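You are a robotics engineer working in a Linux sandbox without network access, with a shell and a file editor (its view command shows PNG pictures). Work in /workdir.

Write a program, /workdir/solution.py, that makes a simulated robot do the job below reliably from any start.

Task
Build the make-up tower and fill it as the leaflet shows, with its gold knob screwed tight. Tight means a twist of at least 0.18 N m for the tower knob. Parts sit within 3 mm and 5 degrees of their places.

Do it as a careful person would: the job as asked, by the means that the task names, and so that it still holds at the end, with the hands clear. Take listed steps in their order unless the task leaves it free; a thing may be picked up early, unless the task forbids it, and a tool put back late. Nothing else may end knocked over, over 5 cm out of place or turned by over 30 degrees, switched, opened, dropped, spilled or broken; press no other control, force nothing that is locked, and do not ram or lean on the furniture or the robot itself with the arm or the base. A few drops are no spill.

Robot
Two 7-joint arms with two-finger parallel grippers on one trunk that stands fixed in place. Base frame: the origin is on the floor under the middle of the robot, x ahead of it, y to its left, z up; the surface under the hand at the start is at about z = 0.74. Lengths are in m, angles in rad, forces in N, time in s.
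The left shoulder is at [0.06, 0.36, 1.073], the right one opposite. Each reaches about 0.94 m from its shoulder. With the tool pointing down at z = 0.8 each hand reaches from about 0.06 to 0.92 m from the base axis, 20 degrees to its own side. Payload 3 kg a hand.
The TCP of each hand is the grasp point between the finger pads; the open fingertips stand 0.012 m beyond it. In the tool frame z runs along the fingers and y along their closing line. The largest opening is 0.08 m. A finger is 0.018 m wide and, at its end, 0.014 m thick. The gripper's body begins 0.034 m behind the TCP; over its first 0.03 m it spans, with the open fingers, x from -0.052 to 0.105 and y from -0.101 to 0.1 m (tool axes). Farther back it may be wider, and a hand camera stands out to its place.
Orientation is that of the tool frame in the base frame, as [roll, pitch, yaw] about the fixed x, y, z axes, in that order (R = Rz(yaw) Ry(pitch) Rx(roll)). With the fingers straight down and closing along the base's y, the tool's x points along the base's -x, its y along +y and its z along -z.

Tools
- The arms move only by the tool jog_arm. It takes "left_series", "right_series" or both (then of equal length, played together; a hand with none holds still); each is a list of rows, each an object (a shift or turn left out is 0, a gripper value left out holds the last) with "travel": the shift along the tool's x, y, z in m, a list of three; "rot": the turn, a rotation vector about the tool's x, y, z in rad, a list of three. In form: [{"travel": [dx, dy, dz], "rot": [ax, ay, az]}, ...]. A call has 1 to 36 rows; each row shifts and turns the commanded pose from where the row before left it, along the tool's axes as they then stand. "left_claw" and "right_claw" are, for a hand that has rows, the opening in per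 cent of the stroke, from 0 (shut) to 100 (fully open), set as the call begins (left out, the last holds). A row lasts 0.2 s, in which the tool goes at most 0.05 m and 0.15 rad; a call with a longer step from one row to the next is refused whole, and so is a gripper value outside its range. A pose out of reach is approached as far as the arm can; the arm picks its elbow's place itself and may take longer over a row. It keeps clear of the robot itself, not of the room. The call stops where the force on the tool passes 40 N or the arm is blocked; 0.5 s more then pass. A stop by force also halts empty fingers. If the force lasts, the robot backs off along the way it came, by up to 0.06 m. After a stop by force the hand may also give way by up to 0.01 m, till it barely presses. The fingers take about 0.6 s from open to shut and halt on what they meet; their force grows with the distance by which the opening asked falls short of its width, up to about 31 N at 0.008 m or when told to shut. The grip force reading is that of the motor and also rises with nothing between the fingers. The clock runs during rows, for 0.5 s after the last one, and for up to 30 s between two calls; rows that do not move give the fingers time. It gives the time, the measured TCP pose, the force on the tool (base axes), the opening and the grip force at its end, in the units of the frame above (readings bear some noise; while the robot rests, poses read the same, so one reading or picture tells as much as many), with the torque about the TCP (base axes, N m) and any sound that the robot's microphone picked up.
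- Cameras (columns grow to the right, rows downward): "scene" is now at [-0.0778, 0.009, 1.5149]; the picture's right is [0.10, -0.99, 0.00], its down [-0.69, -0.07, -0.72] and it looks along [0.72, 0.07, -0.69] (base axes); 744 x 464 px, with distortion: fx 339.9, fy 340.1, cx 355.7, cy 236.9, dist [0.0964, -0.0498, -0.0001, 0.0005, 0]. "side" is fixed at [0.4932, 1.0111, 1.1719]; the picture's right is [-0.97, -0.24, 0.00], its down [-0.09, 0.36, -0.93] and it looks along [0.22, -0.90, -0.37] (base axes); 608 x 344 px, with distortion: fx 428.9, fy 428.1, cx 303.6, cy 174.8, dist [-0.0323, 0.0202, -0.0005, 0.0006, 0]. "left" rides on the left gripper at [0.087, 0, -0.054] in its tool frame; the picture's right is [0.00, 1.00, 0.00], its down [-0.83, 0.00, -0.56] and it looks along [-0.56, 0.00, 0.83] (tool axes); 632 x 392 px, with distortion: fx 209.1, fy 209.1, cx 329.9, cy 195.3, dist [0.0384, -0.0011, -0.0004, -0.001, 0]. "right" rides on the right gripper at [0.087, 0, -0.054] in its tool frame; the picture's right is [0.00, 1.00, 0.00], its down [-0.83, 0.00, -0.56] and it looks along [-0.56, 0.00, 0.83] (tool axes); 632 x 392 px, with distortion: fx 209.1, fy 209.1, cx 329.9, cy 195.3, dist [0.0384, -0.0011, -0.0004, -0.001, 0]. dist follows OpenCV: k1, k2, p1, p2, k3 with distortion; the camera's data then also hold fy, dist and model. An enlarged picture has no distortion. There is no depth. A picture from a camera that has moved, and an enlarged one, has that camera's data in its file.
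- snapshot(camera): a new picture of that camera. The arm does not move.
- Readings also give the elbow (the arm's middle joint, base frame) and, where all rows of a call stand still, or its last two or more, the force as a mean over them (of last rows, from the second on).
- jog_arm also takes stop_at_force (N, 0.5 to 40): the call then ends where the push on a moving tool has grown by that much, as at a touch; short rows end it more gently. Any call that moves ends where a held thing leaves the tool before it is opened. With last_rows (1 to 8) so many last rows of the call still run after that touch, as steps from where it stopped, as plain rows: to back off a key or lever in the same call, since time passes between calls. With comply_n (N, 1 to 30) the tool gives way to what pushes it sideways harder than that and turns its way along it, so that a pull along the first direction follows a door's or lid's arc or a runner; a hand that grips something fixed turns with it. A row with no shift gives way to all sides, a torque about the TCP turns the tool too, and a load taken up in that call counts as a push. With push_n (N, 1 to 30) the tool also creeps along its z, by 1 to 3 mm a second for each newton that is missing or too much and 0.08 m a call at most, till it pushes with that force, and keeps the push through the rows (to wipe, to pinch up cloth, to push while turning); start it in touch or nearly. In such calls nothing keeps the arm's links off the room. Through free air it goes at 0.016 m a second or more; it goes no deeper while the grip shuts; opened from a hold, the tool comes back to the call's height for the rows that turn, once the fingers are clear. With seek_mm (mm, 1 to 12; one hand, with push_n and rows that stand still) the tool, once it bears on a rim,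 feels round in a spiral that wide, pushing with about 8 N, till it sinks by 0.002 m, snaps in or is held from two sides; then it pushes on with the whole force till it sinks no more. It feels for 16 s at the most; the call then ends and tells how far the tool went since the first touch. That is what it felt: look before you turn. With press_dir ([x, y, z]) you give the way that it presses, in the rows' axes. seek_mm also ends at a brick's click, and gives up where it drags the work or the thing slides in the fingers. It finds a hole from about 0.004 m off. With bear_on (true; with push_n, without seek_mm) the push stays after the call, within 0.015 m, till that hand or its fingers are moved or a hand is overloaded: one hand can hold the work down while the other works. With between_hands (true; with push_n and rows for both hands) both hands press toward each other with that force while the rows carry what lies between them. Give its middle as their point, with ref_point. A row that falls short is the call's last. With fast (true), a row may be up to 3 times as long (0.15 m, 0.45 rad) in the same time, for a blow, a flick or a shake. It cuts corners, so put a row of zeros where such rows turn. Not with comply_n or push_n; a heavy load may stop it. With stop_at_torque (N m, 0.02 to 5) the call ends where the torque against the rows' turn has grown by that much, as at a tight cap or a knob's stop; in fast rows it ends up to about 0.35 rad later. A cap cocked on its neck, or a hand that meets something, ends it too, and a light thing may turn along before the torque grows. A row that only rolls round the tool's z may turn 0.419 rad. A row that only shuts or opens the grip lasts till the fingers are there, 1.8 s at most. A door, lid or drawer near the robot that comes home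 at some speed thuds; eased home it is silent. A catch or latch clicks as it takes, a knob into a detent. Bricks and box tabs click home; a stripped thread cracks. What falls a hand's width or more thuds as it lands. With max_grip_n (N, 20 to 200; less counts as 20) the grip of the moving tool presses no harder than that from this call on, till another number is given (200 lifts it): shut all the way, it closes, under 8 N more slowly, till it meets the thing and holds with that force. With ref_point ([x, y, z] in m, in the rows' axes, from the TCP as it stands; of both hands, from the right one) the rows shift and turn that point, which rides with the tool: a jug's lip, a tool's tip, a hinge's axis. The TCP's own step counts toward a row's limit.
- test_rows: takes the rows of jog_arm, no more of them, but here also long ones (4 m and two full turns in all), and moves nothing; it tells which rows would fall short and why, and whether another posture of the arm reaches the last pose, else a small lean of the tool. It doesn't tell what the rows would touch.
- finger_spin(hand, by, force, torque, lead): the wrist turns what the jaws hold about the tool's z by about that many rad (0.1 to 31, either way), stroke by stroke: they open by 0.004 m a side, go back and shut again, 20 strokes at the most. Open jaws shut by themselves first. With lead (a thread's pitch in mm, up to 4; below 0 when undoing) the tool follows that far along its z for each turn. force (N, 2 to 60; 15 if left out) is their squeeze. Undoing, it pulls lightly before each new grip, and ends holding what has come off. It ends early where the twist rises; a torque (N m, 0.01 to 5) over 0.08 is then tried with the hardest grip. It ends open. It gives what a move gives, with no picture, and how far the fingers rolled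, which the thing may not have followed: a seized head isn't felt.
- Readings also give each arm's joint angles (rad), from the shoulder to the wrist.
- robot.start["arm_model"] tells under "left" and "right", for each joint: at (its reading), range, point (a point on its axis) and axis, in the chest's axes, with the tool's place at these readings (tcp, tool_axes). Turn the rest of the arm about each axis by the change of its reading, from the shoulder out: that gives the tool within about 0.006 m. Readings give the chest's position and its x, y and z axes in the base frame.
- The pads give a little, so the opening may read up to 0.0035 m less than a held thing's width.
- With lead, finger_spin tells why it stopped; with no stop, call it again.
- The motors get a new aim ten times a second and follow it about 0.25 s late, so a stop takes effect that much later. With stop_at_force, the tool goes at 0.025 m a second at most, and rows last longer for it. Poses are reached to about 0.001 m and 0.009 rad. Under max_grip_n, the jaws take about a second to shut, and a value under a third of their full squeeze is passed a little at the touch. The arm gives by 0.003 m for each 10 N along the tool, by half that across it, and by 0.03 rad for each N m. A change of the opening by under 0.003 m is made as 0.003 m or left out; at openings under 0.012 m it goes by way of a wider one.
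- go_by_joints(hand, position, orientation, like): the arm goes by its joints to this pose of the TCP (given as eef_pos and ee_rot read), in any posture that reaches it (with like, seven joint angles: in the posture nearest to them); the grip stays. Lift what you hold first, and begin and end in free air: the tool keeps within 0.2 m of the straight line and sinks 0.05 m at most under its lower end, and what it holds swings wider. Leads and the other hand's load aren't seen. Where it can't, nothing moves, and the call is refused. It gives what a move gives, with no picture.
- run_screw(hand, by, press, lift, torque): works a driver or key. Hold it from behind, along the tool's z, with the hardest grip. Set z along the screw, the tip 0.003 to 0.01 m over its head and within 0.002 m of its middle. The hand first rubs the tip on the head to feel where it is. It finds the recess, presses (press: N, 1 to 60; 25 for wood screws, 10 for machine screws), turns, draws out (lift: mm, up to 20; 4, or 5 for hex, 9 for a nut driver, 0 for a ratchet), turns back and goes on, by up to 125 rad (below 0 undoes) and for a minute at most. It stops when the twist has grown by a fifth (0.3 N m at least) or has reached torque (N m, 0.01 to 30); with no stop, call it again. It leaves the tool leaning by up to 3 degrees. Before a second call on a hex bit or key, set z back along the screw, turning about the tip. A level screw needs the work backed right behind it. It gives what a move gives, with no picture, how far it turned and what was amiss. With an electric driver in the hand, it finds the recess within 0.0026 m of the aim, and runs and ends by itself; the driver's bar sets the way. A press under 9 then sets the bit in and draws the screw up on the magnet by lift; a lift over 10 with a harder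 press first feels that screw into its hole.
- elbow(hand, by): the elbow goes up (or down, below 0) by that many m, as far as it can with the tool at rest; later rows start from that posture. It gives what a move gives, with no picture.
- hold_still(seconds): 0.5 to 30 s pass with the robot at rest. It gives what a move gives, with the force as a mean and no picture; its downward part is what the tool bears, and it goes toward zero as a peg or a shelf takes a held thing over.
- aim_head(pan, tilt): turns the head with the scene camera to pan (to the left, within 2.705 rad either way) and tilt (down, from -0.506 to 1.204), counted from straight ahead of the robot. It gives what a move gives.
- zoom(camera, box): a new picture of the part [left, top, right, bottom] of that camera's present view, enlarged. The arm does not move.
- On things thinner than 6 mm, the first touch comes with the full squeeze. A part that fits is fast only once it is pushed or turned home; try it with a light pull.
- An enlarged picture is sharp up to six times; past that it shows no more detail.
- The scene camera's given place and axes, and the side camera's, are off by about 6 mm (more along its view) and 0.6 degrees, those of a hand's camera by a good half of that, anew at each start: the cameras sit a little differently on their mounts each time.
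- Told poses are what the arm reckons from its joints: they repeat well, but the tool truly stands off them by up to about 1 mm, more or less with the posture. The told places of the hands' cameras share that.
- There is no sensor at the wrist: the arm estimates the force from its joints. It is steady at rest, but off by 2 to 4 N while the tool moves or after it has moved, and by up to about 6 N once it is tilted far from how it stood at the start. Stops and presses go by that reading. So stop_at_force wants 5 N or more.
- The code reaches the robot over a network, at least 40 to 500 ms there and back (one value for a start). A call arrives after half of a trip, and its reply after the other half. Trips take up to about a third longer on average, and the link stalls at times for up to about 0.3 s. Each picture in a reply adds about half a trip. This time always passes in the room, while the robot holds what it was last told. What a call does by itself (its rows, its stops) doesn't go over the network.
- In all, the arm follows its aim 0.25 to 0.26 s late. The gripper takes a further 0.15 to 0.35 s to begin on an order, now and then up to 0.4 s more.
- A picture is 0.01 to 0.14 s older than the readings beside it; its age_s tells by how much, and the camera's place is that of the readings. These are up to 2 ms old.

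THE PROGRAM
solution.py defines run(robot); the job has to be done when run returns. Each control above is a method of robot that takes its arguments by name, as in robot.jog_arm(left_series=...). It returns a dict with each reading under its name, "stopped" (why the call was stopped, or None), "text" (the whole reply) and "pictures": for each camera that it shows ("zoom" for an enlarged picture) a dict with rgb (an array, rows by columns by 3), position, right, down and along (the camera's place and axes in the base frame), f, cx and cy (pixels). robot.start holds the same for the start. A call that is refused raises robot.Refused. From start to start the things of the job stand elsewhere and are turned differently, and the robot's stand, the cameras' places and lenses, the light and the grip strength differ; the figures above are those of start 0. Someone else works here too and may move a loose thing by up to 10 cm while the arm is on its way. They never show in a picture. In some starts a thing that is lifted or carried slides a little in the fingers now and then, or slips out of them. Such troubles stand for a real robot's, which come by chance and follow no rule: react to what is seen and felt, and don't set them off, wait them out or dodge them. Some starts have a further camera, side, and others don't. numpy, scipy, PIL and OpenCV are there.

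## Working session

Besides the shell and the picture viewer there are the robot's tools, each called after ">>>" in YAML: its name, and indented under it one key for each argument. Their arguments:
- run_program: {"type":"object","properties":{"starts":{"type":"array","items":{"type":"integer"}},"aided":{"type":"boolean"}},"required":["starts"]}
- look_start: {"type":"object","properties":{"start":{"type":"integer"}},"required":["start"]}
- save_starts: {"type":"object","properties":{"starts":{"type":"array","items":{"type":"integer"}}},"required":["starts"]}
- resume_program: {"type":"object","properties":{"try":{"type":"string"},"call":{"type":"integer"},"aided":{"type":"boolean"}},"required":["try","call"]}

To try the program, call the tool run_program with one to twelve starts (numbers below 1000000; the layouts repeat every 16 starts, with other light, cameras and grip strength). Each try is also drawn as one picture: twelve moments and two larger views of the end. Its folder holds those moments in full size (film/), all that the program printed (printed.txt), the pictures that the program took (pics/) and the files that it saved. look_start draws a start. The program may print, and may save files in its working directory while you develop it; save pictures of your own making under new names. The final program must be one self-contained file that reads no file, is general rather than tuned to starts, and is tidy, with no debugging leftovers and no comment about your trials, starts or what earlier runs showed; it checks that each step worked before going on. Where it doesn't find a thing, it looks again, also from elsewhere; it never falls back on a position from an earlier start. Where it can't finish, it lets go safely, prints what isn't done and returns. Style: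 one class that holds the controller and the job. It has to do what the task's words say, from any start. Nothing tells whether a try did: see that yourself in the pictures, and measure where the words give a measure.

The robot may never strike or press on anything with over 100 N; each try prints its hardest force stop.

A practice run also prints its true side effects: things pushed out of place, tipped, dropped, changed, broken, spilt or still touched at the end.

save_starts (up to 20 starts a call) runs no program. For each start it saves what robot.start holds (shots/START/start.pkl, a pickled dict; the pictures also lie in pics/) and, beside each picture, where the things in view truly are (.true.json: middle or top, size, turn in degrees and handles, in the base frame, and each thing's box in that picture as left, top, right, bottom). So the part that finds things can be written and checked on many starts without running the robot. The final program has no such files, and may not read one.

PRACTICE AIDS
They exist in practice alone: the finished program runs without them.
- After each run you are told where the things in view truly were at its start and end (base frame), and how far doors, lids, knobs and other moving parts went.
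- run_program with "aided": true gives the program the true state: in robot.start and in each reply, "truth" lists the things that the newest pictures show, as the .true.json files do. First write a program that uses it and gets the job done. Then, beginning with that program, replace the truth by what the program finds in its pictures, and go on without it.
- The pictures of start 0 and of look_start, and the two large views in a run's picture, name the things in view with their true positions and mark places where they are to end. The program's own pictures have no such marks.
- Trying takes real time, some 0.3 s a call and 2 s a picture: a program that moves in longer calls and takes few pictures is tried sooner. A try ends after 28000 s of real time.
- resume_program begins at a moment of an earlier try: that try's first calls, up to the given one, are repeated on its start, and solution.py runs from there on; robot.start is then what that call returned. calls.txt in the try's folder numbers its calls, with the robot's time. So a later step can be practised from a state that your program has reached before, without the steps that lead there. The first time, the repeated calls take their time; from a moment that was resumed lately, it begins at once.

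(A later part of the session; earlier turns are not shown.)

```bash
cd /workdir && cat src/c_room.py
```

```text
# ------------------------------------------------------------------ room for the hands

FINGERS_DOWN = np.diag([-1.0, 1.0, -1.0])
FOREIGN_HEIGHT = 300.0
ROW_SHIFT, ROW_TURN = 45.0, 0.135


def tool_axes(yaw, tilt=0.0):
    """Fingers down and closing along the level direction yaw + 90 degrees, then tilted about that."""
    return about_z(yaw) @ rotation_of([0, -tilt, 0]) @ FINGERS_DOWN


def wrist_of(hand, tool):
    """The wrist's middle, and the direction from there out to the tool's axis."""
    on_axis = tool[:3, 3] - 207 * tool[:3, 2]
    outward = on_axis - hand.shoulder
    outward = outward - (outward @ tool[:3, 2]) * tool[:3, 2]
    outward /= np.linalg.norm(outward)
    return on_axis - 88 * outward, outward


def spare_reach(hand, tool):
    return 717 - np.linalg.norm(wrist_of(hand, tool)[0] - hand.shoulder)


def wrist_roll(hand, tool):
    """The last joint's angle from the middle of its range, anticlockwise as seen from above."""
    outward = wrist_of(hand, tool)[1] @ tool[:3, :3]
    return wrap(np.arctan2(-outward[1], -outward[0]) + hand.side * QUARTER / 2)


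def wound_heading(hand, tool):
    """The tool's heading, counted on so that the wrist's stop never lies between two such headings."""
    x, y, _ = tool[:3, 3] - hand.shoulder
    near = np.arctan2(y, x) + wrist_roll(hand, tool) - hand.side * QUARTER / 2
    return near + wrap(heading(tool) - near)


def between(hand, start, goal, shares):
    """Poses on the straight way from one tool pose to another."""
    first, last = wound_heading(hand, start), wound_heading(hand, goal)
    upright = about_z(-first) @ start[:3, :3]
    tipping = vector_of(upright.T @ about_z(-last) @ goal[:3, :3])
    return [pose_of(start[:3, 3] + share * (goal[:3, 3] - start[:3, 3]),
                    about_z(first + share * (last - first)) @ upright @ rotation_of(share * tipping)) for share in shares]


def rows_needed(hand, start, goal, row_shift=ROW_SHIFT):
    first, last = wound_heading(hand, start), wound_heading(hand, goal)
    tipping = np.linalg.norm(vector_of(start[:3, :3].T @ about_z(first - last) @ goal[:3, :3]))
    return max(distance(start, goal) / row_shift, (abs(last - first) + tipping) / ROW_TURN)


def paced(hand, way, row_shift=ROW_SHIFT):
    """The poses, a row apart, in which the tool follows a way with a gentle start and stop."""
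    marks = np.cumsum([0] + [rows_needed(hand, *leg, row_shift) + 1e-9 for leg in zip(way, way[1:])])
    count = 1 if marks[-1] < 0.4 else int(np.ceil(marks[-1])) + 2
    speeds = np.minimum(1, np.minimum(1 + np.arange(count), count - np.arange(count)) / 2.5)
    places = np.interp(np.cumsum(speeds) / speeds.sum() * marks[-1], marks, np.arange(len(way)))
    legs = np.minimum(places.astype(int), len(way) - 2)
    return [between(hand, way[leg], way[leg + 1], [place - leg])[0] for place, leg in zip(places, legs)]


def box_points(xs, ys, zs, step):
    axes = [np.linspace(low, high, 1 + int(np.ceil(abs(high - low) / step))) for low, high in (xs, ys, zs)]
    points = lattice(*axes)
    return points[((points == points.min(0)) | (points == points.max(0))).any(1)]


def hand_points(gap, step=5.0):
    """Points on the outside of a hand with its camera, in the tool frame."""
    fingers = [box_points((-width, width), (side * gap / 2, side * (gap / 2 + depth)), zs, step)
               for side in (-1, 1) for width, depth, zs in ((9, 14, (-8, 12)), (10.5, 21, (-20, -8)), (10.5, 27, (-34, -20)))]
    body = [box_points(*box, 2 * step) for box in (
        ((-22, 22), (-102, 102), (-48, -34)), ((-30, 30), (-106, 106), (-100, -48)), ((-53, -22), (-45, 45), (-70, -44)),
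        ((45, 70), (-30, 30), (-70, -43)), ((70, 106), (-30, 30), (-90, -49)))]
    flange = box_points((-45, 45), (-45, 45), (-190, -110), 5 * step)
    return np.vstack([*fingers, *body, flange])


def arm_points(hand, tool, points):
    """A hand's points in the base frame, with the underside of its wrist."""
    wrist = wrist_of(hand, tool)[0]
    return np.vstack([apply(tool, points), wrist + lattice((-50, 0, 50), (-50, 0, 50), [-65])])


def uprights(things):
    """The things as upright walls: rows of the two ends on the table, the half thickness and the top."""
    rows = []
    for thing in things:
        for solid in thing.model.solids:
            top = apply(thing.pose, corners(solid))[:, 2].max()
            if solid.round:
                ends = apply(thing.pose, np.array([[*solid.at, solid.z0], [*solid.at, solid.z1]]))
                rows.append([*ends[0, :2], *ends[1, :2], solid.radius, top])
            else:
                middle = apply(thing.pose, solid.axes @ (solid.low + solid.high) / 2)[:2]
                halves = (thing.pose[:3, :3] @ solid.axes * (solid.high - solid.low) / 2).T[:, :2]
                longest, across, _ = sorted(halves, key=np.linalg.norm, reverse=True)
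                strips = cell_centres(-1, 1, 10 / max(np.linalg.norm(across), 5))
                for centre in middle + strips[:, None] * across:
                    rows.append([*(centre - longest), *(centre + longest), np.linalg.norm(across) / len(strips), top])
    return np.array(rows).reshape(-1, 6)


def foreign_uprights(cells):
    """The outline of whatever else stands on the table, as tall posts."""
    outlines = cv2.findContours(cells.astype(np.uint8), cv2.RETR_EXTERNAL, cv2.CHAIN_APPROX_NONE)[0]
    spots = [MAP_CELLS.reshape(*MAP_SHAPE, 3)[row, column, :2] for outline in outlines for column, row in outline[::3, 0]]
    return np.array([[*spot, *spot, 10, TABLE_Z + FOREIGN_HEIGHT] for spot in spots]).reshape(-1, 6)


def beyond_table_ends(table):
    """The cells to the left and right of the table, where a wall or furniture may stand."""
    near = cv2.dilate(table.astype(np.uint8), np.ones((21, 21), np.uint8)).astype(bool)
    return ~near & (np.abs(MAP_CELLS[:, 1]) > 600).reshape(MAP_SHAPE)


def sideways_gaps(points, walls):
    """The level distance from each point to each wall."""
    span = walls[:, 2:4] - walls[:, :2]
    x, y = points[:, :1] - walls[:, 0], points[:, 1:2] - walls[:, 1]
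    along = np.clip((x * span[:, 0] + y * span[:, 1]) / ((span ** 2).sum(1) + 1e-9), 0, 1)
    return np.hypot(x - along * span[:, 0], y - along * span[:, 1]) - walls[:, 4]


def walls_near(points, walls, margin):
    middle = (points.min(0) + points.max(0))[None] / 2
    return walls[sideways_gaps(middle, walls)[0] < np.linalg.norm((points - middle)[:, :2], axis=1).max() + margin]


def clearance(points, walls, most=15.0):
    """How far the points are from the walls, here and all the way straight up."""
    walls = walls_near(points, walls[walls[:, 5] > points[:, 2].min() - most], most)
    if not len(walls):
        return most
    points = points[points[:, 2] < walls[:, 5].max() + most]
    beside, above = sideways_gaps(points, walls), points[:, 2:] - walls[:, 5]
    return np.where((beside > 0) & (above > 0), np.hypot(beside, above), np.maximum(beside, above)).min(initial=most)


def lift_needed(points, walls, floor, margin=14.0):
    """How far the points must rise to pass over the walls and to stay above the floor."""
    walls = walls_near(points, walls, margin)
    rise = (walls[:, 5] + margin - points[:, 2:])[sideways_gaps(points, walls) < margin]
    return rise.max(initial=floor - points[:, 2].min())


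def awkwardness(hand, tool, points, walls):
    """What a pose costs a hand in room, reach and roll; infinite where it cannot be taken."""
    spare = min(spare_reach(hand, tool), spare_reach(hand, shifted(tool, UP * max(30, 900 - tool[2, 3]))))
    roll = abs(wrist_roll(hand, tool))
    if spare < 8 or roll > 2.6:
        return np.inf
    room = clearance(arm_points(hand, tool, points), walls)
    if room < 2.5:
        return np.inf
    return (15 - room) / 4 + max(0, 40 - spare) / 15 + 0.15 * roll ** 2


def arch_over(heights):
    """The lowest curve without dips that passes over evenly spaced heights."""
    arch = np.array(heights, float)
    for first in range(len(arch)):
        for last in range(first + 2, len(arch)):
            arch[first:last + 1] = np.maximum(arch[first:last + 1], np.linspace(heights[first], heights[last], last - first + 1))
    return arch


# ------------------------------------------------------------------ the leaflet

def step_of(kind, parent, places, depth, guide=None):
    """Parts of this kind go to the places on the parent, and slide home by depth. The guide is the
    part of the tower that the camera goes by."""
    return Record(kind=kind, parent=parent, places=places, depth=depth, guide=guide or parent)


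STEPS = [
    step_of('pot', 'base', [pose_of((*at, 12)) for at in RINGS], 7),
    step_of('divider', 'base', [pose_of((*polar(65.9, turn), 12), about_z(turn)) for turn in AXES], 10.3),
    step_of('column', 'base', [pose_of((0, 0, 12))], 22),
    step_of('large tier', 'base', [pose_of((0, 0, 82))], 18),
    step_of('bottle', 'large tier', [pose_of((*at, 5.3)) for at in RINGS], 10.5),
    step_of('small tier', 'large tier', [pose_of((0, 0, 62))], 42),
    step_of('knob', 'large tier', [pose_of((0, 0, 103))], 0),
    step_of('lipstick', 'small tier', [pose_of((*at, 5)) for at in CUPS], 11),
]
COUNTS = {'base': 1, 'large tier': 1, 'small tier': 1, 'rack': 1, 'divider': 4, 'column': 1, 'pot': 4,
          'lipstick': 4, 'bottle': 4, 'knob': 1}


def hold_of(tips, width, flat=False, at=(0, 0), squeeze=200):
    """Where a part is gripped: how high the fingertips stand on it, the width, shape and place of
    what they close on, and the hardest squeeze that it bears, in N."""
    return Record(tips=tips, width=width, flat=flat, at=at, squeeze=squeeze, opening=max(width + 9, 16))


HOLDS = {'base': hold_of(21.8, 16, flat=True), 'pot': hold_of(20, 43, squeeze=20), 'divider': hold_of(24, 4, flat=True),
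         'column': hold_of(49, 32), 'large tier': hold_of(65, 16, flat=True), 'bottle': hold_of(38.5, 16, squeeze=28),
         'small tier': hold_of(16.8, 30), 'knob': hold_of(3, 29), 'lipstick': hold_of(47.5, 20, squeeze=28)}
# Holds off the middle, by which a part that stands too far away is fetched nearer.
FETCHING_HOLDS = {'small tier': hold_of(6.5, 26, at=CUPS[0]), 'large tier': hold_of(7.5, 33.4, at=RINGS[0])}
TILTS = [0, 0.2, -0.2, 0.4, -0.4, 0.6, -0.6, 0.8, -0.8, 1.0, -1.0]

# How far a fit may shift and turn a part, in mm and rad.
STANDING = (6, 6, 0.3, 0.001, 0.001, 0.15)
STANDING_HIGH = (6, 6, 0.5, 0.002, 0.002, 0.1)
STANDING_STILL = (1, 1, 0.2, 0.001, 0.001, 0.01)
SEATED = (1, 1, 0.5, 0.01, 0.01, 0.05)
HELD = (0.1, 0.1, 2, 0.003, 0.03, 0.02)


def make_thing(kind, pose):
    return Record(kind=kind, model=MODELS[kind], pose=pose)


def stances_of(shape):
    """The upright poses at the table's origin in which a part is looked for."""
    lopsided = shape.period > QUARTER or shape is MODELS['small tier']
    return [pose_of(UP * TABLE_Z, about_z(turn)) for turn in (cell_centres(0, shape.period, 0.3) if lopsided else [0])]


def grips_of(shape, hold, tilt):
    """The different tool poses, in the part's frame, in which the fingers can close on a hold with this tilt."""
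    height = hold.tips + 12 * np.cos(tilt) + 9 * abs(np.sin(tilt))
    span = 0.1 if hold.flat or not shape.period else TURN if any(hold.at) else shape.period
    grips = [pose_of((*hold.at, height), tool_axes(yaw, tilt)) for yaw in np.arange(0, span - 0.01, TURN / 24)]
    inner = [solid for solid in shape.solids if not (solid.round and solid.hole > 50)]
    walls, points = uprights([Record(model=Record(solids=inner), pose=np.eye(4))]), hand_points(hold.opening)
    return [grip for grip in grips if clearance(apply(grip, points), walls) > 0.3]


def centred(hold, grip):
    """A part's pose in the tool frame once the fingers have closed on it and lined it up."""
    at = np.array([*hold.at, inverse(grip)[2, 3]])
    closing = grip[1, :3]
    lined_up = np.round(closing) if hold.flat else closing * [1, 1, 0]
    rotation = grip[:3, :3] @ rotation_of(np.cross(lined_up, closing))
    return pose_of(apply(grip, at) * [1, 0, 1] - rotation @ at, rotation)


def turns_of(shape):
    """The turns about its own axis after which a part fits its place again."""
    return [pose_of(rotation=about_z(turn)) for turn in np.arange(0, TURN - 0.01, shape.period or TURN / 24)]
```

```bash
cd /workdir && sed -n 1,330p src/d_job.py
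```

```text
# ------------------------------------------------------------------ the job

ROWS_PER_CALL = 36
FULL_OPENING = 80.0
ARM_PLAY = np.array([0.4, 0.4, 0.5, 0.005, 0.005, 0.005])
PAD_BOX = (180, 220, 480, 380)
OVERVIEW_BOXES = [(0, 62, 350, 278), (282, 62, 632, 278)]
SEARCH_AREA = ((500, 1030), (-720, 780))

# Poses of the left hand as x, y, z and yaw; the right hand's are their mirror images.
PARKED = (450, 480, 1150, 0)
LOOKOUTS = [(580, 300, 1120, 0), (730, 200, 1080, -QUARTER), (720, 160, 1080, -3.0), (680, 450, 1080, 0)]
# The sides from which a camera is shown the base: yaw, tilt, greatest distance from the shoulder, height.
CALIBRATION_SIDES = [(0, 0.3, 700, 920), (0, 0, 760, 890), (-QUARTER, 0, 770, 890), (-3.1, -0.35, 800, 900)]

KNOB_PITCH = 1.25
KNOB_TORQUE = 0.3
MOST_SETBACKS = 25


class Setback(Exception):
    """A step did not work out; the job goes on from a new look at the table."""


class TowerBuilder:
    """Holds the robot, what is known of the table, and the steps of the job."""

    def __init__(self, robot):
        self.robot = robot
        self.hands = [Record(name=name, side=side, part=None, grip=None, offset=np.zeros(3), calibrated=False)
                      for name, side in (('left', 1), ('right', -1))]
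        self.note(robot.start)
        for hand in self.hands:
            hand.aim = hand.tool
            hand.lens = lens = robot.start['pictures'][hand.name]
            axes = Rotation.from_matrix(np.array([lens['right'], lens['down'], lens['along']]).T).as_matrix()
            hand.mount = hand.told_mount = inverse(hand.tool) @ pose_of(1000 * np.array(lens['position']), axes)
            hand.shoulder = 1000 * np.add(robot.start['chest position'], robot.start['arm_model'][hand.name]['point'][0])
        self.loose, self.tower = [], []
        self.free_cells, self.foreign = None, np.zeros((0, 6))
        self.base_is_set = self.knob_is_tight = False

    # -------------------------------------------------------------- moving

    def note(self, reply):
        self.reply, self.at_rest = reply, False
        for hand in self.hands:
            axes = Rotation.from_euler('xyz', reply[hand.name + '_ee_rot']).as_matrix()
            hand.tool = pose_of(1000 * np.array(reply[hand.name + '_eef_pos']) - hand.offset, axes)
            hand.gap = 1000 * reply[hand.name + '_finger_gap']

    def jog(self, hand, poses, opening=None, **options):
        """Takes the tool through the poses, a row for each. Tells whether nothing stopped it."""
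        if opening is not None:
            options[hand.name + '_claw'] = 100 * opening / FULL_OPENING
        for first in range(0, len(poses), ROWS_PER_CALL):
            batch = poses[first:first + ROWS_PER_CALL]
            steps = [inverse(before) @ after for before, after in zip([hand.aim, *batch], batch)]
            rows = [{'travel': (step[:3, 3] / 1000).tolist(), 'rot': vector_of(step[:3, :3]).tolist()} for step in steps]
            self.note(self.robot.jog_arm(**{hand.name + '_series': rows}, **options))
            DEV.jog(self, hand, batch[-1], len(rows), options)  #DEV
            hand.aim = hand.tool if self.reply['stopped'] else batch[-1]
            self.check_hold()
            if self.reply['stopped']:
                return False
        return True

    def check_hold(self):
        for hand in self.hands:
            if hand.part and (hand.gap < hand.hold.width - 4.5 or hand.gap < 1.5 or 'left the tool' in (self.reply['stopped'] or '')):
                part, hand.part = hand.part, None
                raise Setback(f'the {part.kind} has slipped out of the fingers')

    def move(self, hand, waypoints, row_shift=ROW_SHIFT, **options):
        """Goes straight from waypoint to waypoint, slowing down at each."""
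        poses = [hand.aim]
        for waypoint in waypoints:
            poses += paced(hand, [poses[-1], waypoint], row_shift)
        return self.jog(hand, poses[1:], **options)

    def set_opening(self, hand, opening, **options):
        self.jog(hand, [hand.aim], opening, **options)

    def rest(self):
        """Lets the arms come to rest, and allows for where they stand off their aims by more than their play."""
        if not self.at_rest:
            self.note(self.robot.hold_still(seconds=0.5))
            self.at_rest = True
            self.check_hold()
            for hand in self.hands:
                error = inverse(hand.aim) @ hand.tool
                error = np.r_[error[:3, 3], vector_of(error[:3, :3])]
                hand.aim = twisted(hand.aim, error - np.clip(error, -ARM_PLAY, ARM_PLAY))

    def travel(self, hand, goal, opening=None):
        """Goes up and across, over all that is in the way, to the goal or as near above it as is safe."""
        points = hand_points(max(hand.gap, opening or 0), 12)
        if hand.part:
            points = np.vstack([points, apply(hand.grip, np.vstack([hand.part.model.hull, hand.part.model.skin[:, :3]]))])
        walls = self.walls()
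        still_out = [kind for kind in HOLDS if sum(part.kind == kind for part in self.tower) < COUNTS[kind]]
        floor = TABLE_Z + 12 + max((MODELS[kind].height for kind in still_out), default=0)
        way = between(hand, hand.aim, goal, np.linspace(0, 1, 2 + int(2 * rows_needed(hand, hand.aim, goal))))
        heights = [pose[2, 3] + max(0, lift_needed(arm_points(hand, pose, points), walls, floor)) for pose in way]
        way = [shifted(pose, UP * (height - pose[2, 3])) for pose, height in zip(way, arch_over(heights))]
        rising = paced(hand, [hand.aim, way[0]], 30) if way[0][2, 3] > hand.aim[2, 3] + 1 else []
        if not self.jog(hand, rising + paced(hand, way), opening):
            raise Setback(f'the {hand.name} hand was stopped on its way: {self.reply["stopped"]}')
        if distance(hand.tool, way[-1]) > 15:
            raise Setback(f'the {hand.name} hand fell short')

    def lower(self, hand, goal):
        """Goes over the goal and then down to it, feeling for anything in the way."""
        above = shifted(goal, UP * max(0, hand.aim[2, 3] - goal[2, 3]))
        if not self.move(hand, [above, goal], 12, stop_at_force=9):
            raise Setback(f'the {hand.name} hand was stopped on its way down: {self.reply["stopped"]}')

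    def go_to_station(self, hand, station):
        x, y, z, yaw = station
        goal = pose_of((x, hand.side * y, z), tool_axes(hand.side * yaw))
        if distance(hand.tool, goal) > 20:
            self.travel(hand, goal, None if hand.part else FULL_OPENING)

    def make_way_for(self, hand):
        for other in self.hands:
            if other is not hand:
                self.go_to_station(other, PARKED)

    # -------------------------------------------------------------- looking

    def zoom(self, hand, box):
        picture = self.robot.zoom(camera=hand.name, box=[float(side) for side in box])['pictures']['zoom']
        return make_view(picture, hand)

    def look(self, hand, points):
        """An enlarged picture of these points."""
        self.rest()
        seen = apply(inverse(hand.tool @ hand.mount), points)
        rays = np.clip(seen[:, :2] / np.maximum(seen[:, 2:], 5), -1.6, 1.6)
        lens = hand.lens
        pixels = rays * (1 + lens['dist'][0] * (rays ** 2).sum(1, keepdims=True)) * lens['f'] + [lens['cx'], lens['cy']]
        size = np.array(lens['rgb'].shape[1::-1])
        low, high = np.clip([pixels.min(0) - 8, pixels.max(0) + 8], 0, size)
        half = np.maximum(high - low, size / 6) / 2
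        middle = np.clip((low + high) / 2, half, size - half)
        return self.zoom(hand, [*(middle - half), *(middle + half)])

    def look_at(self, hand, thing):
        return self.look(hand, apply(thing.pose, thing.model.hull))

    def overview(self, lookout):
        """Views of the table from both hands; they take turns at the lookouts that lie close together."""
        views = []
        for hand in self.hands:
            for other in self.hands[::-1] if hand is self.hands[0] else self.hands:
                self.go_to_station(other, lookout if other is hand or lookout is LOOKOUTS[0] else PARKED)
            self.rest()
            views += [self.zoom(hand, box) for box in OVERVIEW_BOXES]
        return views

    def things(self, but=None):
        return [thing for thing in self.tower + self.loose if thing is not but]

    def in_sight(self, but=None):
        """All things that can hide others, with those in the hands."""
        held = [make_thing(hand.part.kind, hand.tool @ hand.grip) for hand in self.hands if hand.part not in (None, but)]
        return self.things(but) + held

    def walls(self, but=None):
        return np.vstack([uprights(self.things(but)), self.foreign])

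    def part(self, kind):
        """The tower's part of this kind."""
        return next(part for part in self.tower if part.kind == kind)

    def refit(self, thing, views, freedom, reaches=(6, 3, 2, 1.2, 0.7, 0.5)):
        """Fits a thing anew and, if it is in the tower, moves the whole tower with it."""
        freedom = np.array(freedom) * [1, 1, 1, 1, 1, thing.model.period > 0]
        fit = fit_edges(thing.model, thing.pose, views, self.in_sight(thing), freedom, reaches)
        DEV.fit(self, 'refit', thing, views, fit)  #DEV
        if fit.support < 0.3 or fit.count < 15:
            raise Setback(f'the {thing.kind} is not where it was')
        motion = fit.pose @ inverse(thing.pose)
        for moved in self.tower if thing in self.tower else [thing]:
            moved.pose = motion @ moved.pose

    def follow_tower(self, guide, goal, view, freedom, reaches=(6, 3, 2, 1.2, 0.7, 0.5)):
        """Fits the tower anew by its guide, unless the held part hides that. Gives where the goal then is."""
        place = inverse(guide.pose) @ goal
        if len(edge_samples(view, guide.model, guide.pose, self.in_sight(guide))[0]) > 60:
            self.refit(guide, [view], freedom, reaches)
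        return guide.pose @ place

    def check_surroundings(self, hand, spot):
        """Makes sure that nothing has been moved near the spot."""
        view = self.look(hand, spot + lattice((-170, 0, 170), (-170, 0, 170), [0]))
        for thing in self.loose:
            if thing.kind != 'rack' and np.linalg.norm((thing.pose[:3, 3] - spot)[:2]) < 240:
                hidden = silhouette(view, [own_hand(view), *in_front(view, thing.model, thing.pose, self.in_sight(thing))], 2)
                score = colour_score(thing.model, thing.pose, [view], [hidden])
                DEV.around(thing, score)  #DEV
                if score < -0.15:
                    raise Setback(f'a {thing.kind} has been moved')

    # -------------------------------------------------------------- finding the parts

    def calibrate(self):
        """Finds how the hands' cameras sit on their mounts, from their own pads and from the base."""
        views = self.overview(LOOKOUTS[0])
        for hand in self.hands:
            if not hand.calibrated:
                hand.pads = [self.zoom(hand, PAD_BOX)]
                rough_mount(hand, hand.pads)
                hand.table_colour = table_colour([view for view in views if view.hand is hand])
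        shape = MODELS['base']
        places = likely_places(shape, stances_of(shape), SEARCH_AREA, views, [explained(view, []) for view in views])
        if not places:
            raise Setback('the base is not to be seen')
        pose = fit_any_turn(shape, places[0][1], views, []).pose
        for hand in self.hands:
            if not hand.calibrated:
                self.make_way_for(hand)
                fit = fit_mount(hand, hand.pads, self.circle_round(hand, pose), shape, pose, [], (10, 6, 3, 2, 1.2, 0.7, 0.5, 0.5))
                DEV.say('calibrated', hand.name, fit.support, fit.pose[:3, 3], (inverse(hand.told_mount) @ hand.mount)[:3, 3])  #DEV
                if fit.support < 0.45:
                    raise Setback(f'the {hand.name} camera does not see the base where it was')
                known = any(other.calibrated for other in self.hands) and distance(pose, fit.pose) < 3
                pose = pose_of((*(pose if known else fit.pose)[:2, 3], TABLE_Z), fit.pose[:3, :3])
                hand.calibrated, hand.offset = True, (fit.pose - pose)[:3, 3]
                hand.aim = shifted(hand.aim, -hand.offset)
                self.note(self.reply)

    def circle_round(self, hand, pose):
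        """Views of the base from several sides."""
        x, y, _ = pose[:3, 3] - hand.shoulder
        bearing, views = np.arctan2(y, x), []
        for yaw, tilt, farthest, height in CALIBRATION_SIDES:
            spot = hand.shoulder[:2] + polar(min(np.hypot(x, y), farthest), bearing)
            self.travel(hand, pose_of((*spot, height), tool_axes(bearing + hand.side * yaw, tilt)))
            views.append(self.look(hand, apply(pose, MODELS['base'].hull)))
        return views

    def survey(self):
        """Finds all the parts, from as many sides as it takes, and maps the table."""
        views = []
        for lookout in LOOKOUTS:
            views += self.overview(lookout)
            self.recognise(views)
            DEV.survey(self, views)  #DEV
            if not self.missing():
                break
        table, foreign = map_table(views, self.things())
        self.free_cells = table & ~foreign
        self.foreign = foreign_uprights(foreign | beyond_table_ends(table))
        DEV.map(self, table, foreign)  #DEV

    def missing(self):
        """The kinds of part that are not all accounted for, with the number that lack."""
        lacking = {kind: count - sum(thing.kind == kind for thing in self.in_sight()) for kind, count in COUNTS.items()}
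        return {kind: count for kind, count in lacking.items() if count > 0}

    def recognise(self, views):
        remembered, self.loose = self.loose, []
        for kind, count in self.missing().items():
            shape = self.rack_as_left(remembered) if kind == 'rack' else MODELS[kind]
            if kind == 'divider':
                count -= self.adopt_racked(count, views)
            count -= self.adopt(kind, shape, [thing.pose for thing in remembered if thing.kind == kind], count, views)
            if count:
                places = likely_places(shape, stances_of(shape), SEARCH_AREA, views, self.masks(views))
                self.adopt(kind, shape, [pose for _, pose in places[:count + 4]], count, views)

    @staticmethod
    def rack_as_left(things):
        """The model of the rack with the dividers that it held among these things."""
        racks, dividers = ([thing.pose for thing in things if thing.kind == kind] for kind in ('rack', 'divider'))
        return loaded_rack([place for place in RACK_PLACES
                            if not racks or any(distance(racks[0] @ pose_of(place), pose) < 10 for pose in dividers)])

    def masks(self, views, more=()):
        """The pixels that tell nothing about a further part."""
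        return [explained(view, [*self.in_sight(), *more]) for view in views]

    def adopt(self, kind, shape, poses, most, views):
        """Takes those of the poses at which the views bear a part out, the best first. Gives their number."""
        fits = [fit_any_turn(shape, pose, views, self.in_sight()) for pose in poses if self.has_room(shape, pose)]
        for adopted in range(most):
            masks = self.masks(views) if fits else []
            fits = [fit for fit in fits if self.has_room(shape, fit.pose)]
            for fit in fits:
                fit.colour = colour_score(shape, fit.pose, views, masks)
            likely = [fit for fit in fits if fit.colour > 0.2 and fit.support > 0.4 and fit.colour + fit.support > 0.9]
            DEV.adopt(kind, fits, likely, adopted == most - 1)  #DEV
            if not likely:
                return adopted
            self.loose.append(make_thing(kind, max(likely, key=lambda fit: fit.colour + fit.support).pose))
        return most

    def adopt_racked(self, most, views):
        """Takes the dividers that the views show in the rack. Gives their number."""
        dividers = [make_thing('divider', rack.pose @ pose_of(place)) for rack in self.loose if rack.kind == 'rack' for place in RACK_PLACES]
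        scores = [colour_score(divider.model, divider.pose, views, self.masks(views, dividers[:i] + dividers[i + 1:]))
                  for i, divider in enumerate(dividers)]
        DEV.lines.append('div' + str(np.round(scores, 2)))  #DEV
        seen = [dividers[i] for i in np.argsort(scores)[::-1][:most] if scores[i] > 0.08]
        self.loose += seen
        return len(seen)

    def has_room(self, shape, pose):
        core = apply(pose, shape.centre + 0.6 * (shape.hull - shape.centre))
        return clearance(np.vstack([core, apply(pose, shape.centre)]), uprights(self.things())) > 0

    # -------------------------------------------------------------- choosing grips and places

    def plan(self, thing, goals, fetching=False, ignored=()):
        """The hand, the grip and the poses in which a thing is best taken and put at one of the goals."""
        turns = turns_of(thing.model)
        walls = np.vstack([uprights([other for other in self.things(thing) if other not in ignored]), self.foreign])
        takes, puts = [thing.pose @ turn for turn in turns], [goal @ turn for goal in goals for turn in turns]
        holds = [(HOLDS[thing.kind], 0)] + [(hold, 6) for kind, hold in FETCHING_HOLDS.items() if fetching and kind == thing.kind]
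        best = Record(cost=np.inf)
        for (hold, surcharge), tilt in product(holds, TILTS if fetching or thing.kind != 'knob' else [0]):
            points = hand_points(hold.opening)
            for grip, hand in product(grips_of(thing.model, hold, tilt), self.hands):
                cost, chosen = surcharge + 8 * abs(tilt), []
                for poses in (takes, puts):
                    if poses and cost < best.cost:
                        costs = [awkwardness(hand, pose @ grip, points, walls) for pose in poses]
```

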